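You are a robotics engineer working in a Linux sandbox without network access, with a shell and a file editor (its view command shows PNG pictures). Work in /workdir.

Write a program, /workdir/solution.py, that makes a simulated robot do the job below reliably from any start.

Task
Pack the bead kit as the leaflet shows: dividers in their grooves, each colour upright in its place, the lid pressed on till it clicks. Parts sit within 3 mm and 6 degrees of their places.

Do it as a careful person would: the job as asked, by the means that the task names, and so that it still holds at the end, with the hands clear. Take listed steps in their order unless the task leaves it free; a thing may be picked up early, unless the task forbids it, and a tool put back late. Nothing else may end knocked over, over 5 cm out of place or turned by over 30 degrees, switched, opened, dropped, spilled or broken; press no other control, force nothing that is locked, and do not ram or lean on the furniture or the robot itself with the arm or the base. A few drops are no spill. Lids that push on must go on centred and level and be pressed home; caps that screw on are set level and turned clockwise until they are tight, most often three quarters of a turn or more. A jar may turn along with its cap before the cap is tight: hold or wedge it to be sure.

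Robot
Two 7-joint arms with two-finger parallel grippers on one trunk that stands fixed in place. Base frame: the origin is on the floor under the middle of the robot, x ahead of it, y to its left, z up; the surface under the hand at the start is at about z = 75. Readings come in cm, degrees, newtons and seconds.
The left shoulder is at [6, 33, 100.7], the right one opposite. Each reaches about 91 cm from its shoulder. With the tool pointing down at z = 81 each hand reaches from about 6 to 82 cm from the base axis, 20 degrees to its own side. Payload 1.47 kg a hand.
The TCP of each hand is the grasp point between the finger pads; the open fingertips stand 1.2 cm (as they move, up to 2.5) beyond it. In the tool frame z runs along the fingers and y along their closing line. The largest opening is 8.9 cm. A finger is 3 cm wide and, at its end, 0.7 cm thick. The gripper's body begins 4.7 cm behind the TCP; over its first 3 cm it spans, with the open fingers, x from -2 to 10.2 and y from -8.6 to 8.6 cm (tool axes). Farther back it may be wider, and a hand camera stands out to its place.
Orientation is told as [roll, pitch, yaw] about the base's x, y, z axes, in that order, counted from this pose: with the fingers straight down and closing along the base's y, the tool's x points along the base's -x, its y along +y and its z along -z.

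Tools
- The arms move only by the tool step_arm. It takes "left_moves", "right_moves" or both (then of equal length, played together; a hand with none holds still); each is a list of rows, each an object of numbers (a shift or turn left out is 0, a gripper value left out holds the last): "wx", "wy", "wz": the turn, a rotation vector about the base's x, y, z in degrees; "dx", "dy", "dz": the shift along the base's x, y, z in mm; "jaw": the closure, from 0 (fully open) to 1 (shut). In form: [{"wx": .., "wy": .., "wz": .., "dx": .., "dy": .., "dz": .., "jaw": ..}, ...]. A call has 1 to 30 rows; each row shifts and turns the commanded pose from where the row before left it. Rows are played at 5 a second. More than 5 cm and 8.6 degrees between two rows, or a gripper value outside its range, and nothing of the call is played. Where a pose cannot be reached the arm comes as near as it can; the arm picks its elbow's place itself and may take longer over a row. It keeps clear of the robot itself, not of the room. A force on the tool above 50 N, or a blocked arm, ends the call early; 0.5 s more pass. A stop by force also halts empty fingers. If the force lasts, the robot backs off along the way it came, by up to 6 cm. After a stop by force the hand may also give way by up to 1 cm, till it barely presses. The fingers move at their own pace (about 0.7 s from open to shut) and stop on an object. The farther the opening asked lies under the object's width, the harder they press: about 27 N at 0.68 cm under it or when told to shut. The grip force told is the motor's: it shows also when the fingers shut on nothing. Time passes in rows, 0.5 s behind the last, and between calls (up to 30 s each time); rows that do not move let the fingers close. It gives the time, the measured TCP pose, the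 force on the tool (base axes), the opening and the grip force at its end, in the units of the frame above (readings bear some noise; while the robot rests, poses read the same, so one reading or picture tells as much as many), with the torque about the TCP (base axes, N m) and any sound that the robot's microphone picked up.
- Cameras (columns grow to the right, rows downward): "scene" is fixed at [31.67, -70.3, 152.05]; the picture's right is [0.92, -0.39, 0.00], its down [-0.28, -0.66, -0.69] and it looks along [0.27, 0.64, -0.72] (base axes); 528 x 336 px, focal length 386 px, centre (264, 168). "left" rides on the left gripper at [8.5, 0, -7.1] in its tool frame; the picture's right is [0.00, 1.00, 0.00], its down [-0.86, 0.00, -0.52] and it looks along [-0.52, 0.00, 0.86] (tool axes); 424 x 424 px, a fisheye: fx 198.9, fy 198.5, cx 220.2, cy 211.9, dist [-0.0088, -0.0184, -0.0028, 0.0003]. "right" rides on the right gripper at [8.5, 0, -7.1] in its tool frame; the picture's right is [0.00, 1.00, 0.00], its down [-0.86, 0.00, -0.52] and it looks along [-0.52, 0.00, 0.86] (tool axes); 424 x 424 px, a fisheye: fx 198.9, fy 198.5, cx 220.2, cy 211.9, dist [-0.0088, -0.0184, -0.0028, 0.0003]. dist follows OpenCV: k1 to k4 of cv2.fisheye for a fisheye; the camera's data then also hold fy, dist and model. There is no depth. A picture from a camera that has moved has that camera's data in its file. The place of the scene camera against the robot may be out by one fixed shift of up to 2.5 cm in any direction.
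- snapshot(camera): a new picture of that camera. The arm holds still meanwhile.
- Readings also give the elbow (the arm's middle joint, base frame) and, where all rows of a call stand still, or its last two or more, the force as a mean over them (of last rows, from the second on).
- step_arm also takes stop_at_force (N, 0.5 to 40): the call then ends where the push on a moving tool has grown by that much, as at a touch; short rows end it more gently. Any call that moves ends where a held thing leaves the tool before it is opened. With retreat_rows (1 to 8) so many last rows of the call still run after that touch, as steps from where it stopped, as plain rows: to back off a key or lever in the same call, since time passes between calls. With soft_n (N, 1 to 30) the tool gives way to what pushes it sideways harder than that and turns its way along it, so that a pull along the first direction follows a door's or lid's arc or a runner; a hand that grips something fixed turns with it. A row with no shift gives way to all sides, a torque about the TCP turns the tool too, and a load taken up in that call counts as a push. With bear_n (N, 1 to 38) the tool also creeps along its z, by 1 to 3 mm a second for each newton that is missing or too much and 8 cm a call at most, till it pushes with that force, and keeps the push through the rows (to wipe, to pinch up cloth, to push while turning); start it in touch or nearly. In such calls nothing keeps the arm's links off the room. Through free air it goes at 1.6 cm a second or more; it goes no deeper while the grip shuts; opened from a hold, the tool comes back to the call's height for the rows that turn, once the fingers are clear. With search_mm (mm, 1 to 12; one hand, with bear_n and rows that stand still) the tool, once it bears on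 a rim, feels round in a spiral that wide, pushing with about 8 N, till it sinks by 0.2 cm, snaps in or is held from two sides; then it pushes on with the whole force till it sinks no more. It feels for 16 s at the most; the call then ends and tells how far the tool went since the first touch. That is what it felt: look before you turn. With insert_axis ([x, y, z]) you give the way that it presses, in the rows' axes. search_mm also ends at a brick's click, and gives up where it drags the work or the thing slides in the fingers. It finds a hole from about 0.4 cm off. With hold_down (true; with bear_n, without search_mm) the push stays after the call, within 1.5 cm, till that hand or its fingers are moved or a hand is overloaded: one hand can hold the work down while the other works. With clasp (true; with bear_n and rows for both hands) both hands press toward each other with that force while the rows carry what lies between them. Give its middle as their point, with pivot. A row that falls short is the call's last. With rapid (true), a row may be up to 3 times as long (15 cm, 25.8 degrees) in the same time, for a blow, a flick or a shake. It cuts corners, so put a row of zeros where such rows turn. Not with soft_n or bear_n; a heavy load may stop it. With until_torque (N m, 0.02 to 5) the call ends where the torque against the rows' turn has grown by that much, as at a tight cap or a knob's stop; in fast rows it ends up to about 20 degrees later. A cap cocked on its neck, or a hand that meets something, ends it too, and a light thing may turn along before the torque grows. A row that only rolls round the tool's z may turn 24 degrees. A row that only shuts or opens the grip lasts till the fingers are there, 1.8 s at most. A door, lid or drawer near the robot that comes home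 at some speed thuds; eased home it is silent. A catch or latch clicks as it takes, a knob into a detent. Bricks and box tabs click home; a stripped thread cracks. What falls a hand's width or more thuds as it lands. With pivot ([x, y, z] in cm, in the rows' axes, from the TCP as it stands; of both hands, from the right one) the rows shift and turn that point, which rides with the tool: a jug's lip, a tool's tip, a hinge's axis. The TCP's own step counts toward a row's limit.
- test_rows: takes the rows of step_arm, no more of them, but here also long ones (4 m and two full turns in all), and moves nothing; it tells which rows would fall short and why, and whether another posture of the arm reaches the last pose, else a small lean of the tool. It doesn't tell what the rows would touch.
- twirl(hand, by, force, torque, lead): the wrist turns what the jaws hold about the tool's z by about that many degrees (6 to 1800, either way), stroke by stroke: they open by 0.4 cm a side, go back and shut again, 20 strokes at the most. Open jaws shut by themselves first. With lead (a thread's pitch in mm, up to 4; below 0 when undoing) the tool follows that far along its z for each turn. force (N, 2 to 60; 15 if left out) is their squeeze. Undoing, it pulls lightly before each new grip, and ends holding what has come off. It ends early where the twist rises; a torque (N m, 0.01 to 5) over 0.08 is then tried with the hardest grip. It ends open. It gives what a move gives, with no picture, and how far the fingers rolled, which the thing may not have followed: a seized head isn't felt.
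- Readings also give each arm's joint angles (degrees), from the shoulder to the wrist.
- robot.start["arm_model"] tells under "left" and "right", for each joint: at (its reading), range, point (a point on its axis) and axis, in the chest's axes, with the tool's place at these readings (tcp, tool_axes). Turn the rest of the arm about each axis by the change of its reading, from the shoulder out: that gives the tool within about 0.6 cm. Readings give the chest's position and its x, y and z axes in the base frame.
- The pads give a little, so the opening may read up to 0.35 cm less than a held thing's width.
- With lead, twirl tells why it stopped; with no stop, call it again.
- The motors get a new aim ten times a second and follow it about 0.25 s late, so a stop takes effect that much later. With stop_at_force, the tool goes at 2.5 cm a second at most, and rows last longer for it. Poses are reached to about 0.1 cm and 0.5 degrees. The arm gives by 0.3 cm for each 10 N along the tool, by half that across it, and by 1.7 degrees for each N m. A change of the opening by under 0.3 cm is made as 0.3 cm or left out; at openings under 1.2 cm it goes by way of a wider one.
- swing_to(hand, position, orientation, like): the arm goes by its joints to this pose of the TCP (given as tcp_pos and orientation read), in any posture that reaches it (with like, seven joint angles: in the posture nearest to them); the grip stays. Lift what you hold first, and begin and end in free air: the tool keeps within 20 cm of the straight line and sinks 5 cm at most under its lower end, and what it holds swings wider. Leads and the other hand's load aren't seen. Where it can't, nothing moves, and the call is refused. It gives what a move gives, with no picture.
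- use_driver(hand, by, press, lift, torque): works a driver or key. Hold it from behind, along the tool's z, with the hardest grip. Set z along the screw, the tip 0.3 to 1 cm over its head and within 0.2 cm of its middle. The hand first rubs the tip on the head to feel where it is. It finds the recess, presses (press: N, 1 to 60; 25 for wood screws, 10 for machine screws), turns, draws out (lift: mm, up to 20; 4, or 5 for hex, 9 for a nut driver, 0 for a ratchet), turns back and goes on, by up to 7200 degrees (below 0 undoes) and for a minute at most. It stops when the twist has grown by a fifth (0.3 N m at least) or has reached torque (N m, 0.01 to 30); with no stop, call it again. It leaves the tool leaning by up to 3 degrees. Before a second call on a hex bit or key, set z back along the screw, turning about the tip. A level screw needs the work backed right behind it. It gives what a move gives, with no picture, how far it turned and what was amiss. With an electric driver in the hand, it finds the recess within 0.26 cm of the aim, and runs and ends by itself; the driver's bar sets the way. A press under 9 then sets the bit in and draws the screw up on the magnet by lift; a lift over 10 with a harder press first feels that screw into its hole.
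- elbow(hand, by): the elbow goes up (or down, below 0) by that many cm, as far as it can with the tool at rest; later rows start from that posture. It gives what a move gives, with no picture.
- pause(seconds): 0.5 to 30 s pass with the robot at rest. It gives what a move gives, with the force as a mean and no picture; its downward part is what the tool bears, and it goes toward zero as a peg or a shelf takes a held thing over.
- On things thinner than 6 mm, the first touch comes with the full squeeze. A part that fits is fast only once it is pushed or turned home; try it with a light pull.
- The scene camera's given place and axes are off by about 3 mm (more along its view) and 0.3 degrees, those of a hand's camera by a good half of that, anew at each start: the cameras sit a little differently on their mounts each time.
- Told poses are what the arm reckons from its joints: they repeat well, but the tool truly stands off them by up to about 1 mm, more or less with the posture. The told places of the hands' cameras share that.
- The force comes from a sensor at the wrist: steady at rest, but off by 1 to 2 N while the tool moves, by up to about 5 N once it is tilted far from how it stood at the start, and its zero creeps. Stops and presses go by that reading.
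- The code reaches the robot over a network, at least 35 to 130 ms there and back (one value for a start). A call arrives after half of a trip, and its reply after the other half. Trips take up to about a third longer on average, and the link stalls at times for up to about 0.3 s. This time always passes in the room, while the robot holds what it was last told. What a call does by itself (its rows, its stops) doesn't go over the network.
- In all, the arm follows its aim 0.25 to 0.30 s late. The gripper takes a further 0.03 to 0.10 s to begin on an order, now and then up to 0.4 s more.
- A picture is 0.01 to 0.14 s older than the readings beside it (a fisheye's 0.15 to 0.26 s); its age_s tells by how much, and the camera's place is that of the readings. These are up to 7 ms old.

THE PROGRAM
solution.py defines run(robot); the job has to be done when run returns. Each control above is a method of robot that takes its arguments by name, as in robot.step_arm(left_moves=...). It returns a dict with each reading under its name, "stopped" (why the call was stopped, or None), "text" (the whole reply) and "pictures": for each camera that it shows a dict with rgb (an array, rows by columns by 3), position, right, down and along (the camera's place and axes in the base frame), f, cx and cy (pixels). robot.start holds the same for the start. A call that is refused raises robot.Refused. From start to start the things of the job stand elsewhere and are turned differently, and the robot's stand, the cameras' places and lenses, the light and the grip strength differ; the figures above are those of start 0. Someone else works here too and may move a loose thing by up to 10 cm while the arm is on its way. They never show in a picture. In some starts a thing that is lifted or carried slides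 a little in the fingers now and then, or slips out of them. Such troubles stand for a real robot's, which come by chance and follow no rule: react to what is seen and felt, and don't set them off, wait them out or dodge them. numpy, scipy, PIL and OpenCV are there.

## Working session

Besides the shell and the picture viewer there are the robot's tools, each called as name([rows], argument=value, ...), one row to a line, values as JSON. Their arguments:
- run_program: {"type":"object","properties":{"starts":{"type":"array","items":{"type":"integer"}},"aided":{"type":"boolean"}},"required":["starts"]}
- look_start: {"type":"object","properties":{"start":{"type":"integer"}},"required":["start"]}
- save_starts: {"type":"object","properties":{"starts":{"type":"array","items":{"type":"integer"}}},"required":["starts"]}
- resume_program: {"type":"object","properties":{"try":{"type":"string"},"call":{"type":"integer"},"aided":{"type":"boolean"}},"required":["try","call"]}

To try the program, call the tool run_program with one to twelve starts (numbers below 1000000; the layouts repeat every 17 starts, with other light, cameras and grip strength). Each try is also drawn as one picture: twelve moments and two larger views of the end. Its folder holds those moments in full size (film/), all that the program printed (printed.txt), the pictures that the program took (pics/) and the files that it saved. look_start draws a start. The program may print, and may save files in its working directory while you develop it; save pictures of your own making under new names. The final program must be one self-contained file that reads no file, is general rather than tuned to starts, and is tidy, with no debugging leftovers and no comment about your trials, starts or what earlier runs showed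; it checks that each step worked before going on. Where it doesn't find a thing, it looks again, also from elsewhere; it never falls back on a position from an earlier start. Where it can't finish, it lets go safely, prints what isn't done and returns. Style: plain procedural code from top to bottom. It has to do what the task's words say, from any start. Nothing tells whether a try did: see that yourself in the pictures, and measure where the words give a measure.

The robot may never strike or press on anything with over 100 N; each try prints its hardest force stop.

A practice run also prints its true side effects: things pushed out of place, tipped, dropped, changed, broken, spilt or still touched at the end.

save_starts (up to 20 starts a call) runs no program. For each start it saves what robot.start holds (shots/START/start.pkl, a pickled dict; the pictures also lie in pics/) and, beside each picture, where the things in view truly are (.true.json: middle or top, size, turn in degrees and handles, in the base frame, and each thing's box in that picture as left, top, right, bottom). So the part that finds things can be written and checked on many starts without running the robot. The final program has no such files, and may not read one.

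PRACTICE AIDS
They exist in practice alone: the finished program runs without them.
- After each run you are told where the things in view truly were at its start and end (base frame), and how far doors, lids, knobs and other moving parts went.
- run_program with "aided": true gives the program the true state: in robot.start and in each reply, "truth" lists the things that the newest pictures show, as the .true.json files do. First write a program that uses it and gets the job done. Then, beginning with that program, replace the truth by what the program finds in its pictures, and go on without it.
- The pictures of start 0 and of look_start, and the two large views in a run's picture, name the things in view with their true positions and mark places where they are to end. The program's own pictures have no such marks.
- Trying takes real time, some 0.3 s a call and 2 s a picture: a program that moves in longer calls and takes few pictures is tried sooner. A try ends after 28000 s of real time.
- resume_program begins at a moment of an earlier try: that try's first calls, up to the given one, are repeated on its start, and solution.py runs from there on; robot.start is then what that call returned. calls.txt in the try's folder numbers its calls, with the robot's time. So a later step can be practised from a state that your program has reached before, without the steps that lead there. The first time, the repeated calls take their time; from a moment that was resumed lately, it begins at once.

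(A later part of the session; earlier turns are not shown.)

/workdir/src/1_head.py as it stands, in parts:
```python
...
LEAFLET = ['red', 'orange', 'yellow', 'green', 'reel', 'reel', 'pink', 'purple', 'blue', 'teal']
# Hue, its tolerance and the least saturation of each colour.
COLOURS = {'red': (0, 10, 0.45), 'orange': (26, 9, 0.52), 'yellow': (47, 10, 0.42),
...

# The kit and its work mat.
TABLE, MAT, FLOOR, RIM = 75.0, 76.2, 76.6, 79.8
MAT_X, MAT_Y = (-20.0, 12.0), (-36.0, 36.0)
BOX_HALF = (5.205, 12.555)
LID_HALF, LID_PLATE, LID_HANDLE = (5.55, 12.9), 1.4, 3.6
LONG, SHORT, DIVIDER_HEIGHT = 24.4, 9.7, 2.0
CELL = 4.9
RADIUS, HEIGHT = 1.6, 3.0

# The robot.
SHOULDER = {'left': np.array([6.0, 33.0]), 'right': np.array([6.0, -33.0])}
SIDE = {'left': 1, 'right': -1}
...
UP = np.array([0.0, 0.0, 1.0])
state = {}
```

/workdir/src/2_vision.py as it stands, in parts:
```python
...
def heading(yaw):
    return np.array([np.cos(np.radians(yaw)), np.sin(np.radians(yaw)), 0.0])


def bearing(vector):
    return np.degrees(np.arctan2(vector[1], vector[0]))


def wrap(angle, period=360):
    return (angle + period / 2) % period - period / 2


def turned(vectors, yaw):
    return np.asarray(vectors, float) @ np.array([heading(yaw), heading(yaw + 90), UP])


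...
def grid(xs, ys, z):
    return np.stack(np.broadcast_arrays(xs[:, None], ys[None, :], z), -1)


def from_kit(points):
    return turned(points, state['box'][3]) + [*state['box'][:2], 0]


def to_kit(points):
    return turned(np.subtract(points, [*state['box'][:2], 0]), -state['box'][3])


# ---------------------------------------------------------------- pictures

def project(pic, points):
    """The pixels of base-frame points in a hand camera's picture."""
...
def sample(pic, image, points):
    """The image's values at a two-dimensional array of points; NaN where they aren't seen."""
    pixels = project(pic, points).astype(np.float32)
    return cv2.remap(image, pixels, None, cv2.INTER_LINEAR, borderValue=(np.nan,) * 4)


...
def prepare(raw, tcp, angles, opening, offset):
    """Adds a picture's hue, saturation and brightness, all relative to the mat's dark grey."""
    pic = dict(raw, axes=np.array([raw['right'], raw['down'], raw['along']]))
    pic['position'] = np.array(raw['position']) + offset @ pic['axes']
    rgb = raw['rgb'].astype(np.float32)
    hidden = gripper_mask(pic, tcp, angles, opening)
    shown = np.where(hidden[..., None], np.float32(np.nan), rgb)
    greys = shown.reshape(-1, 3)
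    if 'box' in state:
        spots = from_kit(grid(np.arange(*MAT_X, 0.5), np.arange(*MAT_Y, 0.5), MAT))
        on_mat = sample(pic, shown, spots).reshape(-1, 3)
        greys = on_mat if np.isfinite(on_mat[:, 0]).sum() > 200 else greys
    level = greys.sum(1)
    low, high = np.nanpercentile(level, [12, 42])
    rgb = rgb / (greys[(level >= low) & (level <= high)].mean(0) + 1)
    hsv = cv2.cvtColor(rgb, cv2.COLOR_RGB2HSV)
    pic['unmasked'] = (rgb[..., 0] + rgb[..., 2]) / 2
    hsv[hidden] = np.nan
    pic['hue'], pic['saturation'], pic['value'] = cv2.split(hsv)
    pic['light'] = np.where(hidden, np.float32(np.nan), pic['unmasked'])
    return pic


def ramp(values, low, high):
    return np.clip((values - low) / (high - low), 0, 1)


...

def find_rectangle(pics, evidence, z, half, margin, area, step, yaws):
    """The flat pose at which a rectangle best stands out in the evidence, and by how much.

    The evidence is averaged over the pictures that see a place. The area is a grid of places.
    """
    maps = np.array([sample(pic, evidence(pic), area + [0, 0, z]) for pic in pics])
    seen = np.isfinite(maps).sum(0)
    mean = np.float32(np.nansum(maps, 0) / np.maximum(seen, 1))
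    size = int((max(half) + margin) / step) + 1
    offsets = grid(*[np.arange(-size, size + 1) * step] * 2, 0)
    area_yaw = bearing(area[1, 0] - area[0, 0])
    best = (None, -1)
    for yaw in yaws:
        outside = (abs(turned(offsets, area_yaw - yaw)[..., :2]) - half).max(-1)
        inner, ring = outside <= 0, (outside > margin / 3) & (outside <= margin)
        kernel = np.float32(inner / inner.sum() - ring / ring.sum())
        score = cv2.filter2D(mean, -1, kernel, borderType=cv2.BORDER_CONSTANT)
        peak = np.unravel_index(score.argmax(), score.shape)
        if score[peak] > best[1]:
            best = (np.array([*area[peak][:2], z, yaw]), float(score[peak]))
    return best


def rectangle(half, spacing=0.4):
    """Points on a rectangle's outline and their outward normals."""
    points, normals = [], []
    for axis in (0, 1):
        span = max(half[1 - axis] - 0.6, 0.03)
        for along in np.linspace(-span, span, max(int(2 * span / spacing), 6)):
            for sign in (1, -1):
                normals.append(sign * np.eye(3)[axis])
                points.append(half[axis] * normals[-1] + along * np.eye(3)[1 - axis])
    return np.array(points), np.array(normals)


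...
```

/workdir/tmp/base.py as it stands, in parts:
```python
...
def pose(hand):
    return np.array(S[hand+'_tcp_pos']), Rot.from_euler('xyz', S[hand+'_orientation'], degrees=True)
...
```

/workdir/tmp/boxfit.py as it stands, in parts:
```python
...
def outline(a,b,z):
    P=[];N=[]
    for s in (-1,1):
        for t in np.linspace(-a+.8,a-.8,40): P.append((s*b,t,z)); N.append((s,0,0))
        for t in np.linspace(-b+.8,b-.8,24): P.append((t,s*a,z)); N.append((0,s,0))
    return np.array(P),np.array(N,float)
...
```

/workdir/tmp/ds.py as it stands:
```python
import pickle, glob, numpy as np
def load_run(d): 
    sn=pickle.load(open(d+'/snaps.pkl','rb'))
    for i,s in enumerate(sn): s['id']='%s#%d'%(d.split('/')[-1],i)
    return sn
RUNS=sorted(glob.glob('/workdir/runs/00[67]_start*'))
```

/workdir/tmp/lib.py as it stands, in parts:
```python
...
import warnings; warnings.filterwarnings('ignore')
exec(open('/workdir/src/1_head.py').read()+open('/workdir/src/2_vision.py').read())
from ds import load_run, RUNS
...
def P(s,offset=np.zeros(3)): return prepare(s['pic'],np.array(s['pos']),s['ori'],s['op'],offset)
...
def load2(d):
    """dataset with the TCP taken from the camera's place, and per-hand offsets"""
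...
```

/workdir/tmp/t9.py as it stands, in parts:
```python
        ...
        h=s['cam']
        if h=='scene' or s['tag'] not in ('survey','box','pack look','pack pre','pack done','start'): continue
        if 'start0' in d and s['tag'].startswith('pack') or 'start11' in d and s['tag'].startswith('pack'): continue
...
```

View /workdir/tmp/a.png

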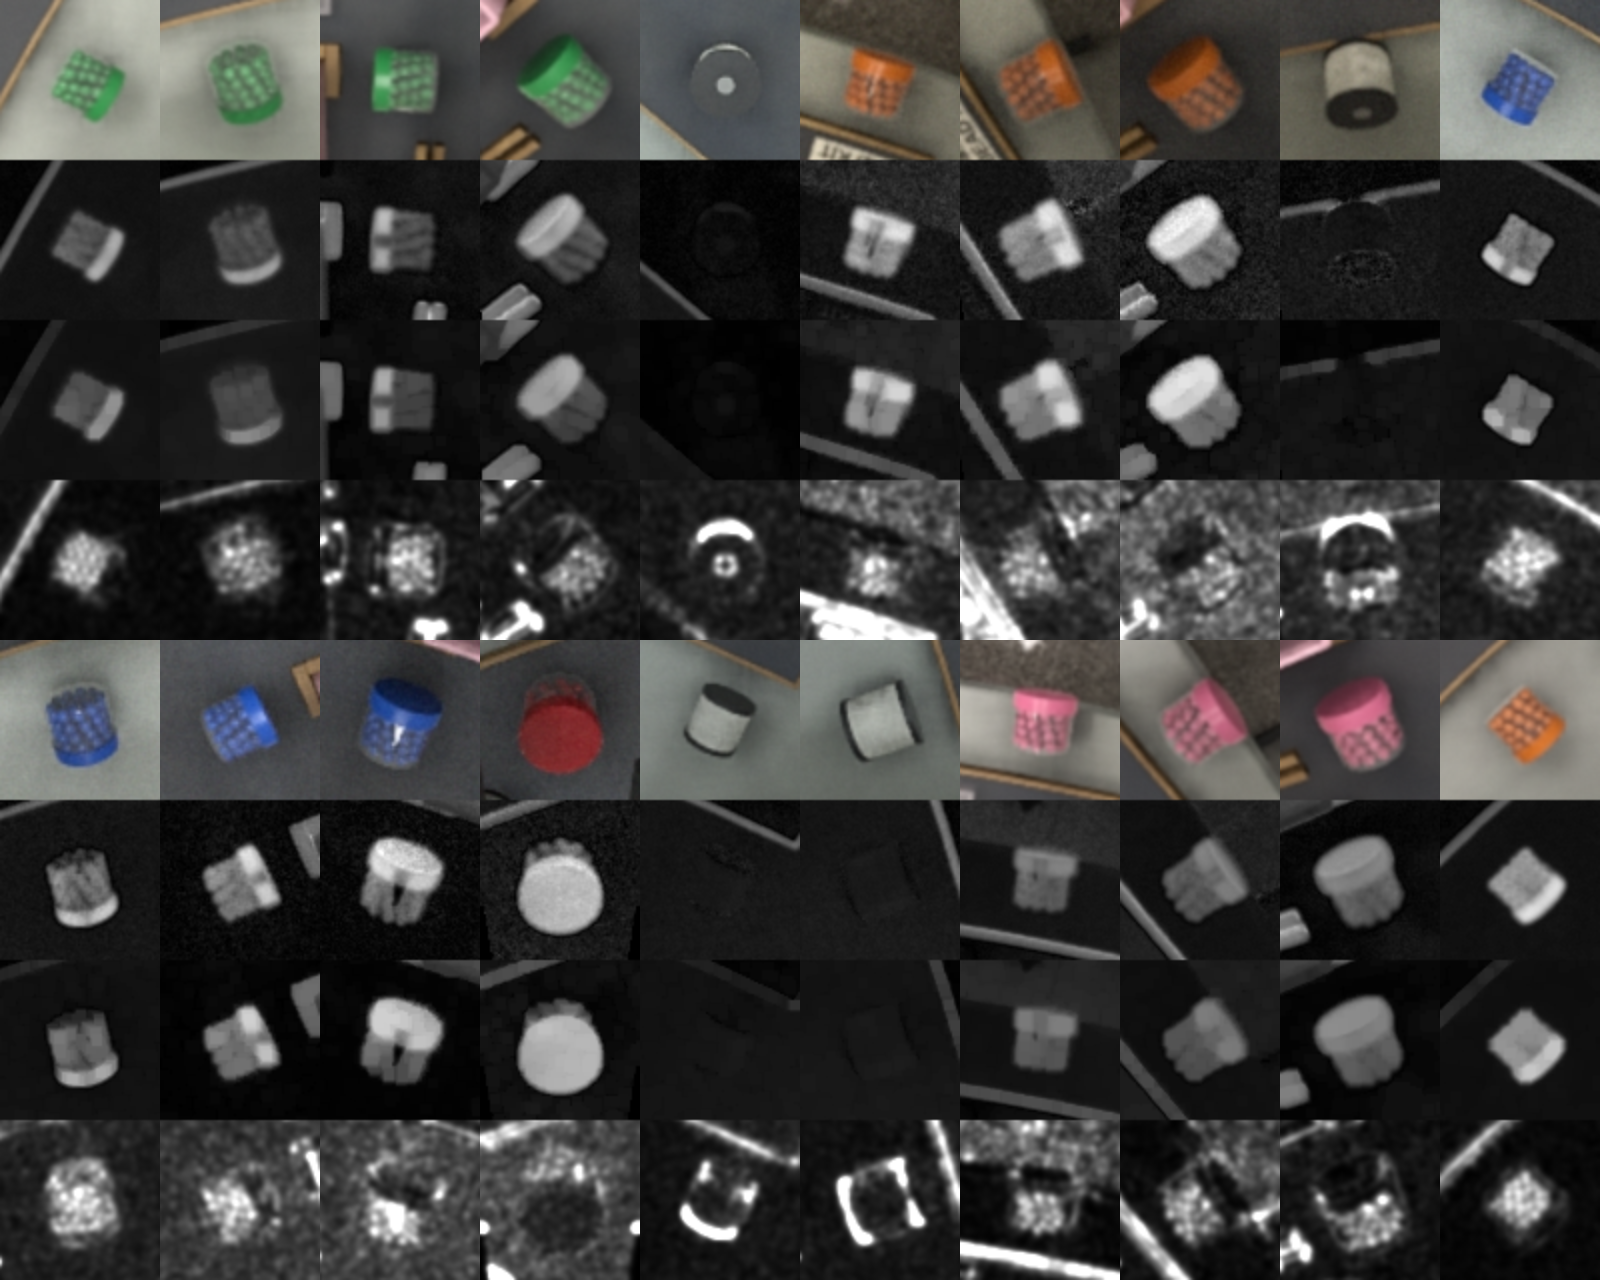

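```bash
cd /workdir; python - <<'E'
s=open('src/1_head.py').read()
a=s.index("# Hue, its"); b=s.index("# The kit and its")
s=s[:a]+'''# For each colour: the hue, its tolerance, and the saturation of the ground and of the cap.
COLOURS = {'red': (-1, 11, 0.15, 0.72), 'orange': (25, 9, 0.15, 0.77),
           'yellow': (48, 11, 0.15, 0.76), 'green': (131, 22, 0.1, 0.58),
           'teal': (173, 18, 0.1, 0.68), 'blue': (222, 18, 0.1, 0.68),
           'purple': (271, 22, 0.1, 0.54), 'pink': (-19, 11, 0.22, 0.47)}

'''+s[b:]
s=s.replace("(5.55, 12.9), 1.4, 3.6","(5.55, 12.9), 1.42, 3.6")
open('src/1_head.py','w').write(s)
s=open('src/2_vision.py').read()
a=s.index("def find_rectangle"); b=s.index("def rectangle")
s=s[:a]+'''def find_rectangles(pics, maps, area, half, margin, yaws, count=1):
    """Where rectangles stand out most in maps of the pictures: a list of (contrast, flat pose).

    The area is an even grid of places; each place takes the mean of the maps that show it.
    """
    views = np.array([sample(pic, image, area) for pic, image in zip(pics, maps)])
    mean = np.float32(np.nansum(views, 0) / np.maximum(np.isfinite(views).sum(0), 1))
    step = area[1, 0] - area[0, 0]
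    size = int((max(half) + margin) / np.linalg.norm(step)) + 1
    offsets = grid(*[np.arange(-size, size + 1) * np.linalg.norm(step)] * 2, 0)
    scores = []
    for yaw in yaws:
        outside = (abs(turned(offsets, bearing(step) - yaw)[..., :2]) - half).max(-1)
        inner, ring = outside <= 0, (outside > margin / 3) & (outside <= margin)
        kernel = np.float32(inner / inner.sum() - ring / ring.sum())
        scores.append(cv2.filter2D(mean, -1, kernel, borderType=cv2.BORDER_CONSTANT))
    score, choice = np.max(scores, 0), np.argmax(scores, 0)
    found = []
    for _ in range(count):
        peak = np.unravel_index(score.argmax(), score.shape)
        yaw = yaws[choice[peak]]
        found.append((float(score[peak]), np.array([*area[peak], yaw])))
        outside = (abs(turned(area - area[peak], -yaw)[..., :2]) - half).max(-1)
        score[outside < margin] = -1
    return found


'''+s[b:]
s+='''

# ---------------------------------------------------------------- packs and reels

def round_model(kind, spacing, grow=0.0):
    """Surface points of a pack or reel about its middle: places, normals times area, levels."""
    radius, top = RADIUS + grow, HEIGHT / 2 + grow
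    taper = 0.0 if kind == 'reel' or grow else 0.14
    rings = []
    rows = round(2 * top / spacing)
    for z in (np.arange(rows) + 0.5) * 2 * top / rows - top:
        level = float(abs(z) < 1.25) if kind == 'reel' else 1.0 if z > 0.8 else 0.5
        slope = taper if z < 0.8 else 0.0
        rings.append((radius + slope * (z - 0.8), z, 1, -slope, 2 * top / rows, level))
    for end, size in ((1, radius), (-1, radius - 2.3 * taper)):
        rows = round(size / spacing)
        for r in (np.arange(rows) + 0.5) * size / rows:
            level = float(r < 0.4) if kind == 'reel' else 1.0 if end > 0 else 0.5
            rings.append((r, end * top, 0, end, size / rows, level))
    points, patches, levels = [], [], []
    for r, z, outward, upward, width, level in rings:
        count = max(round(2 * np.pi * r / spacing / 1.5), 6)
        for angle in (np.arange(count) + len(points) * 0.618) * 360 / count:
            points.append(r * heading(angle) + z * UP)
            patches.append((outward * heading(angle) + upward * UP) * width * 2 * np.pi * r / count)
            levels.append(level)
    return np.array(points), np.array(patches), np.array(levels)


def round_evidence(pic, kind, place):
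    """Three maps: the level that the model predicts, its background, and foreign colour."""
    if kind == 'reel':
        level = ramp(pic['value'], 1.0, 1.6)
        window = 2 * int(3.3 * pic['f'] / np.linalg.norm(place - pic['position'])) + 1
        ground = cv2.medianBlur(np.uint8(255 * np.nan_to_num(level, nan=0.5)), window) / 255
        foreign = ramp(pic['saturation'] * pic['value'], 0.3, 0.5)
    else:
        hue, tolerance, low, high = COLOURS[kind]
        level = (ramp(abs(wrap(pic['hue'] - hue)), tolerance + 3, tolerance - 3)
                 * ramp(pic['saturation'], low, high) * ramp(pic['value'], 0.3, 0.5))
        ground = foreign = np.zeros_like(level)
    return cv2.GaussianBlur(np.float32(np.dstack([level, ground, foreign])), (3, 3), 0.7)


def round_scores(pics, maps, model, centres, axes):
    """For each pose: the evidence that the model explains, and all evidence within its outline."""
    first = np.cross(axes, [0.31, 0.17, 0.93])
    first /= np.linalg.norm(first, axis=1, keepdims=True)
    frames = np.stack([first, np.cross(axes, first), axes], 1)
    points, patches = centres[:, None] + model[0] @ frames, model[1] @ frames
    explained = present = 0
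    for pic, image in zip(pics, maps):
        view = pic['position'] - points
        weight = 400 * np.maximum((patches * view).sum(-1), 0) / (view ** 2).sum(-1) ** 1.5
        level, ground, foreign = np.moveaxis(sample(pic, image, points), -1, 0)
        signal = (level - ground) ** 2
        explained += np.nansum(weight * (signal - (level - model[2]) ** 2 - foreign), 1)
        present += np.nansum(weight * signal, 1)
    return explained, present


def axis_of(lean):
    """The axis that leans from upright by the length of this flat vector, in its direction."""
    return Rotation.from_rotvec([-lean[1], lean[0], 0], degrees=True).apply(UP)


def fit_round(pics, kind, place, fine=True):
    """The pose of the pack or reel near a place: its centre, axis, tilt and a quality up to 1."""
    maps = [round_evidence(pic, kind, place) for pic in pics]
    leans = [(0, 0), (179, 0)] + [tilt * heading(yaw)[:2] for tilt, step in ((28, 60), (90, 30))
                                  for yaw in range(0, 360, step)]
    shifts = np.arange(-1.2, 1.3, 0.6)
    centres = place + np.concatenate([grid(shifts, shifts, z) for z in (-0.8, 0.4)]).reshape(-1, 3)
    coarse = round_model(kind, 0.4)
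    table = np.array([round_scores(pics, maps, coarse, centres, np.tile(axis_of(lean), (50, 1)))[0]
                      for lean in leans])
    model = round_model(kind, 0.2) if fine else coarse

    def misfit(x):
        return -round_scores(pics, maps, model, x[None, :3], axis_of(x[3:])[None])[0][0]

    fits = []
    for best in np.argsort(-table.max(1))[:3 if fine else 1]:
        start = np.r_[centres[table[best].argmax()], leans[best]]
        simplex = start + np.vstack([np.zeros(5), np.diag([0.4, 0.4, 0.6, 12, 12])])
        fits.append(minimize(misfit, start, method='Nelder-Mead', options={
            'initial_simplex': simplex, 'xatol': 0.1, 'fatol': 0.005, 'maxfev': 350 if fine else 80}))
    fit = min(fits, key=lambda result: result.fun)
    centre, axis = fit.x[:3], axis_of(fit.x[3:])
    if kind == 'reel' and axis[2] < 0:
        axis = -axis
    around = round_scores(pics, maps, round_model(kind, 0.4, 0.8), centre[None], axis[None])[1][0]
    return {'kind': kind, 'centre': centre, 'axis': axis, 'tilt': np.degrees(np.arccos(axis[2])),
            'gain': -fit.fun, 'quality': -fit.fun / (around + 1.0)}
'''
open('src/2_vision.py','w').write(s)
E
cat > tmp/t11.py <<'E'
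from lib import *
import time
np.set_printoptions(suppress=True,linewidth=200)
rng=np.random.default_rng(0)
for d in RUNS:
    if 'start0' in d or 'start11' in d: continue
    sn,off=load2(d); k=0
    for i,s in enumerate(sn):
        h=s['cam']
        if s['tag']=='pack done': k+=1
        if s['tag']!='pack look' or k>9: continue
        kind=LEAFLET[k]; s2=sn[i+1]
        near=lambda s:min([t for t in s['truth'] if 'pack' in t['name'] or 'reel' in t['name']],key=lambda t:np.linalg.norm(np.subtract(t['centre'][:2],s2['pos'][:2])))
        t=near(s); t2=near(s2)
        if np.linalg.norm(np.subtract(t['centre'],t2['centre']))>.2 or np.linalg.norm(np.subtract(t['centre'][:2],s2['pos'][:2]))>1: continue
        o=off[h] if off[h] is not None else np.zeros(3); c=np.array(t['centre']); t0=time.time()
        r=fit_round([P(s,o),P(s2,o)],kind,np.r_[c[:2]+rng.uniform(-.8,.8,2),77.4])
        print(s['id'][9:],h[0]+('' if off[h] is not None else '?'),kind[:3],np.round(r['centre']-c,2),'tilt %d/%d'%(r['tilt'],t['tilt']),'hd %d'%wrap(bearing(r['axis'])-t['yaw']-90,180) if t['tilt']>60 else '','g %.0f q %.2f %.1fs'%(r['gain'],r['quality'],time.time()-t0))
E
cd tmp; python t11.py | paste - -
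```

```text
1#43 r red [-0.   -0.03  0.03] tilt 7/0  g 17 q 0.87 0.2s	1#48 l ora [ 0.13  0.01 -0.2 ] tilt 4/0  g 16 q 0.86 0.2s
1#53 r yel [-0.1   0.02  0.23] tilt 4/0  g 19 q 0.89 0.2s	1#58 l gre [ 0.1   0.29 -0.55] tilt 78/90 hd 1 g 4 q 0.67 0.2s
1#62 l gre [-0.06 -0.    0.05] tilt 92/90 hd 0 g 7 q 0.73 0.2s	1#69 l gre [ 0.1  -0.01 -0.3 ] tilt 5/0  g 15 q 0.87 0.2s
1#74 r ree [ 0.04 -0.06  0.07] tilt 6/0  g 3 q 0.57 0.2s	1#79 l ree [ 0.11 -0.05  0.02] tilt 5/0  g 3 q 0.55 0.2s
1#84 l pin [-0.06 -0.17 -0.09] tilt 7/0  g 12 q 0.77 0.2s	1#89 r pur [ 0.03 -0.14  0.1 ] tilt 9/0  g 19 q 0.89 0.2s
1#94 r blu [ 0.03 -0.01 -0.12] tilt 4/0  g 19 q 0.92 0.2s	1#99 r tea [ 0.   -0.13 -0.09] tilt 7/0  g 18 q 0.90 0.2s
14#43 r red [ 0.04 -0.03  0.09] tilt 6/0  g 19 q 0.89 0.2s	14#48 l ora [ 0.09 -0.06 -0.09] tilt 95/91 hd -1 g 8 q 0.79 0.3s
14#52 l ora [ 0.01 -0.04  0.17] tilt 92/90 hd 0 g 10 q 0.82 0.2s	14#59 l ora [ 0.17 -0.06 -0.08] tilt 6/0  g 19 q 0.89 0.2s
14#64 r yel [-0.12  0.02  0.25] tilt 4/0  g 21 q 0.90 0.2s	14#69 l gre [ 0.02  0.16 -0.01] tilt 8/0  g 17 q 0.86 0.2s
14#76 r ree [0.22 0.07 0.02] tilt 6/0  g 3 q 0.58 0.2s	14#81 l ree [0.11 0.02 0.12] tilt 24/28  g 13 q 0.79 0.2s
14#85 l ree [ 0.2  -0.1   0.11] tilt 6/0  g 3 q 0.46 0.2s	14#90 l pin [ 0.14  0.13 -0.07] tilt 7/0  g 16 q 0.85 0.2s
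14#95 r pur [-0.15 -0.02  0.13] tilt 6/0  g 21 q 0.88 0.2s	14#100 r blu [-0.14  0.    0.17] tilt 8/0  g 21 q 0.89 0.2s
14#105 r tea [ 0.07  0.04 -0.14] tilt 5/0  g 19 q 0.89 0.2s	15#43 r? red [-0.25 -0.25 -0.  ] tilt 10/0  g 15 q 0.82 0.2s
15#48 l ora [-0.01 -0.01  0.1 ] tilt 25/27  g 18 q 0.91 0.2s	15#52 l ora [ 0.02 -0.06  0.11] tilt 6/0  g 18 q 0.86 0.2s
15#57 r? yel [-0.25 -0.16  0.42] tilt 8/0  g 20 q 0.89 0.2s	15#62 l gre [ 0.38  0.11 -0.34] tilt 17/0  g 15 q 0.85 0.2s
15#67 r? ree [-0.1  -0.06  0.31] tilt 5/0  g 4 q 0.59 0.2s	15#72 l ree [-1.37  1.13  0.39] tilt 47/28  g 4 q 0.26 0.2s
15#76 l ree [ 0.11 -0.09  0.06] tilt 5/0  g 3 q 0.40 0.2s	15#81 l pin [ 0.07  0.18 -0.07] tilt 12/0  g 17 q 0.88 0.2s
15#86 r? pur [-0.22 -0.19  0.23] tilt 6/0  g 19 q 0.89 0.2s	15#91 r? blu [ 0.02 -0.03 -0.03] tilt 5/0  g 19 q 0.89 0.2s
15#96 r? tea [ 0.72 -0.24 -0.35] tilt 28/0  g 16 q 0.86 0.2s	4#43 r red [ 0.21 -0.09 -0.14] tilt 5/0  g 15 q 0.86 0.2s
4#48 l ora [-0.17 -0.13  0.07] tilt 5/0  g 18 q 0.90 0.2s	4#53 r yel [ 0.02 -0.1   0.13] tilt 7/0  g 19 q 0.90 0.2s
4#58 l gre [-0.09 -0.14  0.04] tilt 9/0  g 17 q 0.88 0.2s	4#63 r ree [ 0.3  -0.17 -0.06] tilt 5/0  g 4 q 0.53 0.2s
4#68 l ree [ 0.02  0.02 -0.36] tilt 88/90 hd 0 g 4 q 0.58 0.2s	4#72 l ree [ 0.02 -0.17 -0.1 ] tilt 83/90 hd -3 g 15 q 0.88 0.2s
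4#79 l ree [ 0.12 -0.06 -0.02] tilt 5/0  g 4 q 0.59 0.2s	4#84 l pin [-0.1  -0.15 -0.  ] tilt 9/0  g 18 q 0.88 0.2s
4#91 r pur [ 0.12 -0.13 -0.  ] tilt 7/0  g 18 q 0.90 0.2s	4#96 r blu [ 0.03 -0.39 -0.12] tilt 74/90 hd 0 g 5 q 0.71 0.2s
4#100 r blu [-0.02 -0.1   0.21] tilt 93/90 hd 0 g 10 q 0.82 0.2s	4#107 r blu [ 0.16 -0.19 -0.02] tilt 7/0  g 18 q 0.91 0.2s
4#112 r tea [ 0.79 -0.31 -0.6 ] tilt 23/0  g 14 q 0.85 0.2s	5#43 r? red [-0.07 -0.25 -0.33] tilt 10/0  g 17 q 0.88 0.2s
5#46 l red [ 0.18 -0.14 -0.27] tilt 6/0  g 18 q 0.90 0.2s	5#51 l ora [-0.01  0.21 -0.13] tilt 10/0  g 17 q 0.86 0.2s
5#56 r? yel [-0.32 -0.21 -0.  ] tilt 9/0  g 20 q 0.88 0.2s	5#61 l gre [ 0.11  0.11 -0.29] tilt 6/0  g 19 q 0.91 0.2s
5#66 r? ree [-0.15 -0.02 -0.49] tilt 23/26  g 13 q 0.80 0.2s	5#70 r? ree [-0.24 -0.07 -0.11] tilt 5/0  g 4 q 0.62 0.2s
5#75 l ree [ 0.33  0.01 -0.39] tilt 7/0  g 2 q 0.41 0.2s	5#82 l pin [ 0.5   0.31 -0.62] tilt 18/0  g 18 q 0.90 0.2s
5#87 r? pur [-0.29 -0.25 -0.15] tilt 9/0  g 20 q 0.90 0.2s	5#92 r? blu [-0.42 -0.12  0.  ] tilt 7/0  g 20 q 0.90 0.2s
5#97 r? tea [-0.24  0.   -0.29] tilt 5/0  g 19 q 0.90 0.2s	8#43 r? red [-0.22 -0.02 -0.21] tilt 4/0  g 19 q 0.91 0.2s
8#46 l red [ 0.28 -0.23 -0.33] tilt 16/0  g 13 q 0.83 0.2s	8#51 l ora [-0.02  0.31 -0.22] tilt 79/90 hd 0 g 8 q 0.81 0.2s
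8#55 l ora [-0.05  0.03  0.21] tilt 87/90 hd 0 g 11 q 0.84 0.2s	8#62 l ora [0.04 0.04 0.08] tilt 5/0  g 18 q 0.88 0.2s
8#67 r? yel [-0.51 -0.04  0.14] tilt 5/0  g 20 q 0.87 0.2s	8#72 l gre [ 0.02  0.4  -0.4 ] tilt 75/90 hd 0 g 4 q 0.64 0.2s
8#76 l gre [-0.04  0.06 -0.06] tilt 93/90 hd 0 g 8 q 0.76 0.2s	8#83 l gre [ 0.08  0.06 -0.09] tilt 6/0  g 16 q 0.87 0.2s
8#88 r? ree [-0.21 -0.08  0.08] tilt 5/0  g 4 q 0.63 0.2s	8#93 l ree [ 0.25  0.06 -0.25] tilt 5/0  g 3 q 0.49 0.2s
8#98 l pin [ 0.02  0.12 -0.41] tilt 100/90 hd -3 g 4 q 0.63 0.2s	8#102 l pin [-0.01  0.02  0.09] tilt 93/90 hd 0 g 9 q 0.81 0.2s
8#109 l pin [0.08 0.03 0.03] tilt 7/0  g 17 q 0.89 0.2s	8#114 r? pur [-0.44  0.02  0.15] tilt 2/0  g 20 q 0.89 0.2s
8#119 r? blu [-0.4  -0.08  0.1 ] tilt 4/0  g 20 q 0.90 0.2s	8#124 r? tea [-0.25 -0.04 -0.14] tilt 2/0  g 19 q 0.91 0.2s
```

```bash
cd /workdir; python - <<'E'
s=open('src/2_vision.py').read()
a=s.index("def axis_of")
s=s[:a]+'''def axis_of(tilt, yaw):
    return np.sin(np.radians(tilt)) * heading(yaw) + np.cos(np.radians(tilt)) * UP


def descend(misfit, start, steps, limit):
    simplex = np.vstack([start, start + np.diag(steps)])
    options = {'initial_simplex': simplex, 'xatol': 0.01, 'fatol': 1e-3, 'maxfev': limit}
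    return minimize(misfit, start, method='Nelder-Mead', options=options)


def fit_round(pics, kind, place, spacing=0.2):
    """The pose of the pack or reel near a place, with its quality: the share that it explains."""
    maps = [round_evidence(pic, kind, place) for pic in pics]
    coarse, model = round_model(kind, 0.4), round_model(kind, spacing)
    shifts = np.arange(-1.2, 1.3, 0.6)
    centres = place + np.concatenate([grid(shifts, shifts, z) for z in (-0.7, 0.5)]).reshape(-1, 3)

    def gain(centre, tilt, yaw):
        return round_scores(pics, maps, model, centre[None], axis_of(tilt, yaw)[None])[0][0]

    fits = []
    for tilt, step, trust in TILTS:
        yaws = np.arange(0, 360, step)
        table = np.array([round_scores(pics, maps, coarse, centres,
                                       np.tile(axis_of(tilt, yaw), (len(centres), 1)))[0]
                          for yaw in yaws])
        turn, shift = np.unravel_index(table.argmax(), table.shape)
        fit = descend(lambda x: -gain(x[:3], tilt, 30 * x[3]), [*centres[shift], yaws[turn] / 30],
                      [0.4, 0.4, 0.6, 0.5], 30 / spacing)
        fits.append((-fit.fun * trust, tilt, fit.x[:3], 30 * fit.x[3]))
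    state['fits'] = fits
    _, tilt, centre, yaw = max(fits, key=lambda fit: fit[0])
    inside = (abs(to_kit(centre)[:2]) < BOX_HALF).all()
    levels = np.array([FLOOR] if inside else [TABLE, MAT, MAT + LID_PLATE])
    levels += RADIUS if tilt == 90 else HEIGHT / 2
    z = levels[abs(levels - centre[2]).argmin()]
    if tilt % 90 == 0 and abs(z - centre[2]) < 0.7:
        fit = descend(lambda x: -gain(np.r_[x, z], tilt, yaw), centre[:2], [0.2, 0.2], 60)
        centre = np.r_[fit.x, z]
    halo = round_model(kind, 0.4, 0.8)
    around = round_scores(pics, maps, halo, centre[None], axis_of(tilt, yaw)[None])[1][0]
    explained = gain(centre, tilt, yaw)
    return {'kind': kind, 'centre': centre, 'tilt': tilt, 'yaw': yaw, 'gain': explained,
            'quality': explained / (around + 1.0)}
'''
s=s.replace('''        level = (ramp(abs(wrap(pic['hue'] - hue)), tolerance + 3, tolerance - 3)
                 * ramp(pic['saturation'], low, high) * ramp(pic['value'], 0.3, 0.5))
''','''        level = (ramp(pic['saturation'], low, low + 0.12)
                 + ramp(pic['saturation'], 0.68 * high, 0.9 * high)) / 2
        level *= ramp(abs(wrap(pic['hue'] - hue)), tolerance + 3, tolerance - 3)
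        level *= ramp(pic['value'], 0.3, 0.5)
''')
open('src/2_vision.py','w').write(s)
s=open('src/1_head.py').read()
s=s.replace("RADIUS, HEIGHT = 1.6, 3.0\n","RADIUS, HEIGHT = 1.6, 3.0\n# How a pack may rest: its tilt, the step of the search round it, and how far it is trusted.\nTILTS = [(0, 360, 1.0), (28, 45, 0.97), (58, 45, 0.9), (90, 30, 1.0), (180, 360, 0.95)]\n")
open('src/1_head.py','w').write(s)
E
cd tmp; python - <<'E'
s=open('t11.py').read()
a=s.index("        print(")
s=s[:a]+'''        g=np.array([f[0] for f in state['fits']]); g=g/g.max(); z=[f[2][2]-c[2] for f in state['fits'] if f[1]==r['tilt']][0]
        bad=abs(r['tilt']-t['tilt'])>10
        if bad or kind=='reel' or t['tilt']>5 or np.sort(g)[-2]>.96 or off[h] is not None and np.abs(r['centre']-c).max()>.2: print(s['id'][9:],h[0]+('' if off[h] is not None else '?'),kind[:3],np.round(r['centre']-c,2),'z%.1f'%z,'%d/%d'%(r['tilt'],t['tilt']),g.round(2),'g %.0f q %.2f'%(r['gain'],r['quality']),'BAD'*bad)
        if off[h] is not None and t['tilt']<5: E.setdefault(kind=='reel',[]).append(turned(r['centre']-c,-s2['ori'][2]))
for k in E: print(k,np.mean(E[k],0).round(2),np.std(E[k],0).round(2))
'''
s=s.replace("rng=","E={};rng=")
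open('t11.py','w').write(s)
E
time python t11.py
```

```text
1#58 l gre [ 0.02 -0.1   0.  ] z-0.4 90/90 [0.34 0.46 0.67 1.   0.79] g 6 q 0.74 
1#62 l gre [-0.06 -0.01  0.  ] z0.2 90/90 [0.61 0.6  0.68 1.   0.73] g 9 q 0.79 
1#74 r ree [-0.03 -0.01  0.  ] z-0.1 0/0 [ 1.    0.06  0.04 -0.    0.95] g 2 q 0.46 
1#79 l ree [ 0.05 -0.03  0.  ] z-0.2 0/0 [ 1.    0.15 -0.1   0.01  0.95] g 3 q 0.46 
1#89 r pur [-0.02 -0.    0.  ] z0.2 0/0 [1.   0.96 0.85 0.8  0.71] g 20 q 0.89 
14#48 l ora [ 0.16 -0.07  0.  ] z-0.1 90/91 [0.61 0.59 0.64 1.   0.75] g 8 q 0.80 
14#52 l ora [0.06 0.   0.  ] z0.4 90/90 [0.69 0.66 0.73 1.   0.74] g 11 q 0.82 
14#76 r ree [0.12 0.08 0.  ] z-0.3 0/0 [ 1.    0.23 -0.39 -0.46  0.94] g 2 q 0.40 
14#81 l ree [ 0.14 -0.01  0.05] z0.1 28/28 [0.66 1.   0.37 0.11 0.62] g 12 q 0.76 
14#85 l ree [ 0.12 -0.03  0.  ] z-0.2 0/0 [ 1.    0.18 -0.3   0.03  0.96] g 2 q 0.38 
15#48 l ora [-0.39  0.09 -0.5 ] z0.0 0/27 [1.   0.98 0.86 0.82 0.72] g 17 q 0.86 BAD
15#62 l gre [-0.05 -0.1   0.  ] z-0.2 0/0 [1.   0.97 0.86 0.82 0.7 ] g 17 q 0.88 
15#67 r? ree [-0.08 -0.07  0.  ] z0.0 0/0 [ 1.    0.17  0.05 -0.11  0.96] g 4 q 0.58 
15#72 l ree [-1.93  3.78 -0.4 ] z-0.4 90/28 [0.11 0.51 0.71 1.   0.11] g 5 q 0.53 BAD
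15#76 l ree [ 0.04 -0.08  0.  ] z-0.2 0/0 [ 1.    0.18 -0.04 -0.05  0.95] g 2 q 0.33 
15#81 l pin [-0.1  -0.02  0.  ] z0.0 0/0 [1.   0.96 0.86 0.81 0.7 ] g 21 q 0.90 
15#96 r? tea [-0.01 -0.02  0.  ] z-0.3 0/0 [1.   1.   0.89 0.87 0.68] g 16 q 0.86 
4#63 r ree [ 0.19 -0.11  0.  ] z-0.2 0/0 [1.   0.12 0.01 0.02 0.94] g 3 q 0.45 
4#68 l ree [-0.06 -0.07  0.  ] z-0.3 90/90 [-0.38 -0.22  0.06  1.   -0.36] g 4 q 0.56 
4#72 l ree [-0.02 -0.06  0.  ] z-0.2 90/90 [0.35 0.6  0.8  1.   0.33] g 14 q 0.88 
4#79 l ree [0.02 0.01 0.  ] z-0.2 0/0 [ 1.    0.09 -0.21  0.02  0.96] g 3 q 0.50 
4#96 r blu [ 0.03 -0.1   0.  ] z0.0 90/90 [0.37 0.47 0.73 1.   0.84] g 5 q 0.72 
4#100 r blu [ 0.02 -0.15  0.  ] z0.4 90/90 [0.69 0.7  0.73 1.   0.76] g 11 q 0.82 
4#107 r blu [ 0.07 -0.08  0.  ] z0.1 0/0 [1.   0.96 0.85 0.81 0.71] g 19 q 0.89 
4#112 r tea [ 0.06 -0.02  0.  ] z-0.5 0/0 [1.   0.99 0.88 0.85 0.69] g 15 q 0.84 
5#43 r? red [-0.35 -0.14  0.  ] z-0.3 0/0 [1.   0.96 0.85 0.81 0.72] g 19 q 0.87 
5#66 r? ree [-0.19 -0.09 -0.52] z-0.5 28/26 [0.74 1.   0.64 0.49 0.7 ] g 13 q 0.77 
5#70 r? ree [-0.36 -0.06  0.  ] z-0.4 0/0 [ 1.    0.1   0.09 -0.17  0.94] g 3 q 0.53 
5#75 l ree [ 0.05 -0.01  0.  ] z-0.5 0/0 [ 1.    0.26 -0.    0.15  0.94] g 1 q 0.18 
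5#82 l pin [-0.01 -0.09  0.  ] z-0.4 0/0 [1.   0.98 0.86 0.79 0.67] g 18 q 0.87 
8#46 l red [-0.1   0.02  0.  ] z-0.1 0/0 [1.   0.97 0.85 0.85 0.77] g 15 q 0.83 
8#51 l ora [-0.03  0.07  0.  ] z-0.1 90/90 [0.55 0.63 0.76 1.   0.83] g 7 q 0.82 
8#55 l ora [-0.    0.06  0.  ] z0.3 90/90 [0.7  0.7  0.74 1.   0.74] g 11 q 0.85 
8#72 l gre [-0.02 -0.    0.  ] z-0.2 90/90 [0.35 0.48 0.72 1.   0.83] g 6 q 0.75 
8#76 l gre [-0.06  0.03  0.  ] z0.1 90/90 [0.68 0.67 0.71 1.   0.75] g 10 q 0.83 
8#88 r? ree [-0.27 -0.07  0.  ] z-0.1 0/0 [ 1.    0.08 -0.04  0.04  0.95] g 3 q 0.54 
8#93 l ree [0.07 0.06 0.  ] z-0.5 0/0 [1.   0.12 0.15 0.12 0.94] g 2 q 0.33 
8#98 l pin [0.09 0.04 0.  ] z-0.4 90/90 [0.39 0.4  0.43 1.   0.69] g 6 q 0.72 
8#102 l pin [-0.01  0.06  0.  ] z0.3 90/90 [0.77 0.77 0.78 1.   0.73] g 11 q 0.82 
8#109 l pin [-0.01  0.03  0.  ] z0.2 0/0 [1.   0.97 0.86 0.8  0.69] g 22 q 0.90 
False [-0.04  0.    0.  ] [0.06 0.05 0.  ]
True [0.07 0.   0.  ] [0.07 0.05 0.  ]
real	0m21.354s
user	0m21.318s
sys	0m0.288s
```

```bash
cd /workdir; python - <<'E'
s=open('src/2_vision.py').read()
a=s.index("        level = ramp(pic['value'], 1.0, 1.6)"); b=s.index("        foreign = ramp(")
s=s[:a]+'''        level = ramp(pic['value'], 1.0, 1.5)
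        ground = np.ones_like(level)
        for middle, half, z, shade in ((MAT_MIDDLE, MAT_HALF, MAT, 0), (0, BOX_HALF, RIM, 1)):
            corners = np.array([(1, 1), (1, -1), (-1, -1), (-1, 1)]) * half + [middle, 0]
            border = np.linspace(corners, np.roll(corners, -1, 0), 40, axis=1).reshape(-1, 2)
            pixels = project(pic, from_kit(np.c_[border, np.full(len(border), z)]))
            cv2.fillPoly(ground, [np.int32(np.round(pixels))], shade)
        window = int(4.2 * pic['f'] / np.linalg.norm(place - pic['position']))
        wide = cv2.morphologyEx(np.nan_to_num(abs(level - ground), nan=1), cv2.MORPH_OPEN,
                                np.ones((window, window), np.uint8))
        ground += wide * (1 - 2 * ground)
'''+s[b:]
s=s.replace("spots = from_kit(grid(np.arange(*MAT_X, 0.5), np.arange(*MAT_Y, 0.5), MAT))","spots = kit_area(0, 0.5, MAT)")
s=s.replace('''

# ---------------------------------------------------------------- pictures''','''

def kit_area(margin, step, z):
    """An even grid of places over the mat and a margin round it."""
    xs, ys = [np.arange(-half - margin, half + margin, step) for half in MAT_HALF]
    return from_kit(grid(xs + MAT_MIDDLE, ys, z))


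# ---------------------------------------------------------------- pictures''')
s+='''

def find_rounds(pics, kind):
    """The likely packs or reels of a kind in the pictures, the best first."""
    maps = [round_evidence(pic, kind, pic['position'] - 25 * UP) for pic in pics]
    blobs = [abs(image[..., 0] - image[..., 1]) - image[..., 2] for image in maps]
    peaks = find_rectangles(pics, blobs, kit_area(13, 0.4, MAT + 1.5), (1.5, 1.5), 2.0,
                            [state['box'][3]], 14 if kind == 'reel' else 4)
    found = [fit_round(pics, kind, pose[:3], 0.4) for contrast, pose in peaks if contrast > 0.06]
    return sorted(found, key=lambda thing: -thing['quality'])
'''
open('src/2_vision.py','w').write(s)
s=open('src/1_head.py').read()
s=s.replace("MAT_X, MAT_Y = (-20.0, 12.0), (-36.0, 36.0)","MAT_MIDDLE, MAT_HALF = -4.0, (16.0, 36.0)")
open('src/1_head.py','w').write(s)
E
cat > tmp/t12.py <<'E'
from lib import *
import time
np.set_printoptions(suppress=True,linewidth=200)
for d in RUNS:
    sn,off=load2(d)
    T={tuple(t['centre']):t for s in sn[:17] for t in s['truth'] if 'pack' in t['name'] or 'reel' in t['name']}
    pics=[P(s,off[s['cam']] if off[s['cam']] is not None else np.zeros(3)) for s in sn if s['tag']=='survey' and s['cam']!='scene']
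    t0=time.time(); print(d)
    for kind in dict.fromkeys(LEAFLET):
        F=find_rounds(pics,kind); out=''
        for r in F[:4 if kind=='reel' else 2]:
            t=min(T.values(),key=lambda t:np.linalg.norm(r['centre']-t['centre'])); e=np.linalg.norm(r['centre']-t['centre'])
            out+=' | q%.2f g%.1f '%(r['quality'],r['gain'])+('e%.1f %d/%d'%(e,r['tilt'],t['tilt']) if e<2 else str(to_kit(r['centre']).round()))
        print('  ',kind[:3],out)
    print('   %.1fs'%(time.time()-t0))
E
cd tmp; python t11.py | grep -E "ree|BAD|True"; python t12.py
```

```text
1#74 r ree [-0.03 -0.    0.  ] z-0.1 0/0 [ 1.    0.07 -0.01  0.02  0.95] g 3 q 0.56 
1#79 l ree [ 0.04 -0.03  0.  ] z-0.2 0/0 [ 1.    0.18 -0.22 -0.24  0.95] g 3 q 0.55 
14#76 r ree [0.11 0.08 0.  ] z-0.3 0/0 [ 1.    0.27 -1.09 -0.2   0.94] g 3 q 0.46 
14#81 l ree [ 0.12 -0.05  0.15] z0.1 28/28 [0.74 1.   0.65 0.51 0.71] g 12 q 0.71 
14#85 l ree [ 0.13 -0.03  0.  ] z-0.1 0/0 [ 1.    0.07 -0.13  0.02  0.96] g 3 q 0.45 
15#48 l ora [-0.39  0.09 -0.5 ] z0.0 0/27 [1.   0.98 0.86 0.82 0.72] g 17 q 0.86 BAD
15#67 r? ree [-0.07 -0.06  0.  ] z0.1 0/0 [ 1.    0.22  0.2  -0.02  0.96] g 4 q 0.62 
15#72 l ree [-0.07  0.01  0.15] z0.1 28/28 [0.93 1.   0.61 0.18 0.88] g 16 q 0.74 
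15#76 l ree [ 0.04 -0.07  0.  ] z-0.1 0/0 [1.   0.37 0.21 0.23 0.95] g 3 q 0.43 
4#63 r ree [ 0.2  -0.13  0.  ] z-0.3 0/0 [ 1.    0.13 -0.03 -0.07  0.95] g 3 q 0.51 
4#68 l ree [-0.05 -0.05  0.  ] z-0.3 90/90 [-0.48 -0.    0.02  1.   -0.46] g 4 q 0.61 
4#72 l ree [-0.01 -0.04  0.  ] z-0.2 90/90 [0.35 0.6  0.8  1.   0.33] g 15 q 0.88 
4#79 l ree [0.03 0.01 0.  ] z-0.1 0/0 [ 1.    0.09 -0.14  0.02  0.96] g 4 q 0.55 
5#66 r? ree [-0.23 -0.02 -0.46] z-0.5 28/26 [0.81 1.   0.72 0.55 0.77] g 11 q 0.72 
5#70 r? ree [-0.36 -0.06  0.  ] z-0.4 0/0 [ 1.    0.2  -0.23 -0.02  0.95] g 4 q 0.58 
5#75 l ree [ 0.06 -0.02  0.  ] z-0.4 0/0 [ 1.    0.31 -0.12  0.12  0.95] g 2 q 0.30 
8#88 r? ree [-0.27 -0.07  0.  ] z-0.1 0/0 [ 1.    0.1   0.02 -0.31  0.95] g 4 q 0.61 
8#93 l ree [0.07 0.06 0.  ] z-0.4 0/0 [ 1.    0.13 -0.15  0.11  0.95] g 2 q 0.43 
True [ 0.07 -0.    0.  ] [0.07 0.05 0.  ]
/workdir/runs/006_start1
   red  | q0.68 g4.2 e1.4 180/0 | q0.28 g0.9 [  9. -41.  79.]
   ora  | q0.53 g2.1 e0.2 90/0 | q-0.26 g-0.4 [ -5. -12.  78.]
   yel  | q0.70 g5.5 e0.1 0/0
   gre  | q0.54 g1.5 e0.1 90/90
   ree  | q0.42 g6.3 [-16.  31.  79.] | q0.42 g6.3 [-16.  31.  79.] | q0.36 g2.1 [-20. -19.  85.] | q0.32 g1.3 [-18.  13.  78.]
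   pin  | q0.58 g3.9 e0.2 90/0 | q0.21 g0.5 [ 11. -43.  77.]
   pur  | q0.67 g4.3 [-14. -18.  80.]
   blu  | q0.80 g4.7 e0.1 0/0 | q0.00 g0.0 [27. 17. 87.]
   tea  | q0.78 g4.4 e0.1 0/0 | q-0.60 g-0.6 [24. 21. 79.]
   9.6s
/workdir/runs/007_start0
   red  | q0.65 g4.8 e0.4 0/0 | q0.28 g0.6 [  8. -40.  79.]
   ora  | q0.82 g6.6 e0.2 0/0 | q-0.38 g-0.6 [ -5. -12.  78.]
   yel  | q0.74 g4.5 e0.4 0/0
   gre  | q0.74 g4.0 e0.2 0/0
   ree  | q0.29 g4.2 [-18.  33.  78.] | q0.26 g1.3 [-19.  13.  77.] | q0.26 g1.0 e0.3 0/0 | q0.25 g1.0 [-18. -12.  78.]
   pin  | q0.70 g5.0 e0.2 0/0 | q0.25 g0.5 [ 10. -42.  78.]
   pur  | q0.64 g4.4 e0.4 0/0
   blu  | q0.77 g6.3 e0.4 0/0
   tea  | q0.77 g4.8 e0.4 0/0
   8.9s
/workdir/runs/007_start11
   red  | q0.72 g3.3 e0.2 0/0 | q0.30 g0.7 [  8. -40.  79.]
   ora  | q0.81 g5.9 e0.1 0/0 | q-0.39 g-0.7 [ -5. -12.  78.]
   yel  | q0.72 g5.8 e0.1 0/0
   gre  | q0.63 g3.7 e1.4 180/0
   ree  | q0.39 g5.8 [-18.  32.  77.] | q0.37 g5.8 [-18.  32.  78.] | q0.26 g1.3 [-19. -13.  77.] | q0.23 g1.1 [-18.  13.  78.]
   pin  | q0.72 g3.2 e0.6 28/0 | q0.17 g0.3 [ 10. -42.  78.]
   pur  | q0.79 g6.1 e0.1 0/0
   blu  | q0.62 g4.1 e1.6 90/0
   tea  | q0.73 g3.6 e0.1 0/0
   9.3s
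/workdir/runs/007_start14
   red  | q0.74 g5.8 e0.1 0/0 | q0.46 g4.6 [ -6. -36. 100.]
   ora  | q0.68 g3.5 e0.2 90/91 | q-0.23 g-0.4 [ -5. -12.  78.]
   yel  | q0.78 g7.5 e1.5 0/0 | q0.00 g0.0 [-27. -17.  79.]
   gre  | q0.66 g3.9 e1.4 180/0
   ree  | q0.63 g3.4 e0.3 28/28 | q0.43 g7.2 [-16.  31.  79.] | q0.43 g7.2 [-16.  31.  79.] | q0.33 g1.3 [-18. -13.  78.]
   pin  | q0.74 g6.5 e0.1 0/0 | q0.29 g0.7 [  9. -41.  79.]
   pur  | q0.70 g5.3 e0.1 0/0
   blu  | q0.61 g3.9 e0.2 90/0
   tea  | q0.79 g5.3 e0.0 0/0
   9.6s
/workdir/runs/007_start15
   red  | q0.69 g4.9 e1.6 90/0 | q0.24 g0.5 [ 10. -41.  82.]
   ora  | q0.83 g7.4 e0.1 28/28 | q-0.40 g-0.7 [ -5. -12.  78.]
   yel  | q0.79 g6.2 e0.2 0/0
   gre  | q0.75 g4.4 e0.1 0/0
   ree  | q0.44 g6.4 [-17.  31.  79.] | q0.44 g6.4 [-17.  31.  79.] | q0.35 g1.2 [-18. -13.  78.] | q0.23 g1.0 [-18.  13.  77.]
   pin  | q0.69 g5.1 e0.1 0/0 | q0.21 g0.3 [  9. -41.  79.]
   pur  | q0.69 g5.6 e0.3 0/0
   blu  | q0.79 g6.0 e0.2 0/0
   tea  | q0.66 g2.7 e0.0 0/0
   8.9s
/workdir/runs/007_start4
   red  | q0.72 g5.0 e0.1 0/0 | q0.24 g1.7 [  2. -40.  93.]
   ora  | q0.81 g6.5 e0.2 0/0 | q-0.19 g-0.3 [ -5. -12.  78.]
   yel  | q0.82 g6.7 e0.1 0/0
   gre  | q0.62 g3.6 e1.5 90/0
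   ree  | q0.57 g2.3 e0.3 90/90 | q0.45 g5.9 [-16.  31.  79.] | q0.45 g5.9 [-16.  31.  79.] | q0.39 g1.3 [-19.  13.  78.]
   pin  | q0.72 g5.6 e0.1 0/0 | q0.29 g0.8 [ 11. -42.  78.]
   pur  | q0.78 g6.7 e0.1 0/0
   blu  | q0.49 g1.6 e0.0 90/90
   tea  | q0.73 g3.8 e0.2 0/0
   8.2s
/workdir/runs/007_start5
   red  | q0.75 g5.4 e0.2 0/0 | q0.26 g0.5 [  6. -47.  79.]
   ora  | q0.64 g3.8 e0.3 90/0 | q-0.27 g-0.3 [23. 12. 79.]
   yel  | q0.79 g6.7 e0.4 0/0 | q0.00 g0.0 [-73. -17.  27.]
   gre  | q0.72 g3.4 e0.1 0/0
   ree  | q0.45 g2.7 e1.2 90/0 | q0.39 g5.7 [-17.  33.  78.] | q0.35 g5.6 [-17.  32.  79.] | q0.34 g0.8 e0.4 28/27
   pin  | q0.82 g5.8 e0.1 0/0 | q0.23 g0.5 [  9. -41.  79.]
   pur  | q0.68 g4.7 e0.3 0/0
   blu  | q0.69 g4.8 e0.4 0/0
   tea  | q0.78 g4.6 e0.6 0/0
   9.4s
/workdir/runs/007_start8
   red  | q0.74 g4.2 e0.4 0/0 | q0.23 g0.4 [ 11. -42.  82.]
   ora  | q0.59 g1.9 e0.1 90/90 | q-0.40 g-0.7 [-5. 12. 78.]
   yel  | q0.80 g6.0 e0.4 0/0 | q0.00 g0.0 [-55. -19.  53.]
   gre  | q0.56 g1.8 e0.1 90/90
   ree  | q0.42 g6.4 [-17.  31.  79.] | q0.42 g6.4 [-17.  31.  79.] | q0.33 g1.1 [-18. -12.  78.] | q0.32 g1.5 e0.4 90/0
   pin  | q0.61 g2.2 e0.4 90/90 | q0.18 g0.3 [ 10. -42.  78.]
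   pur  | q0.78 g6.4 e0.4 0/0
   blu  | q0.79 g6.4 e0.3 0/0
   tea  | q0.77 g4.7 e0.4 0/0
   9.2s
```

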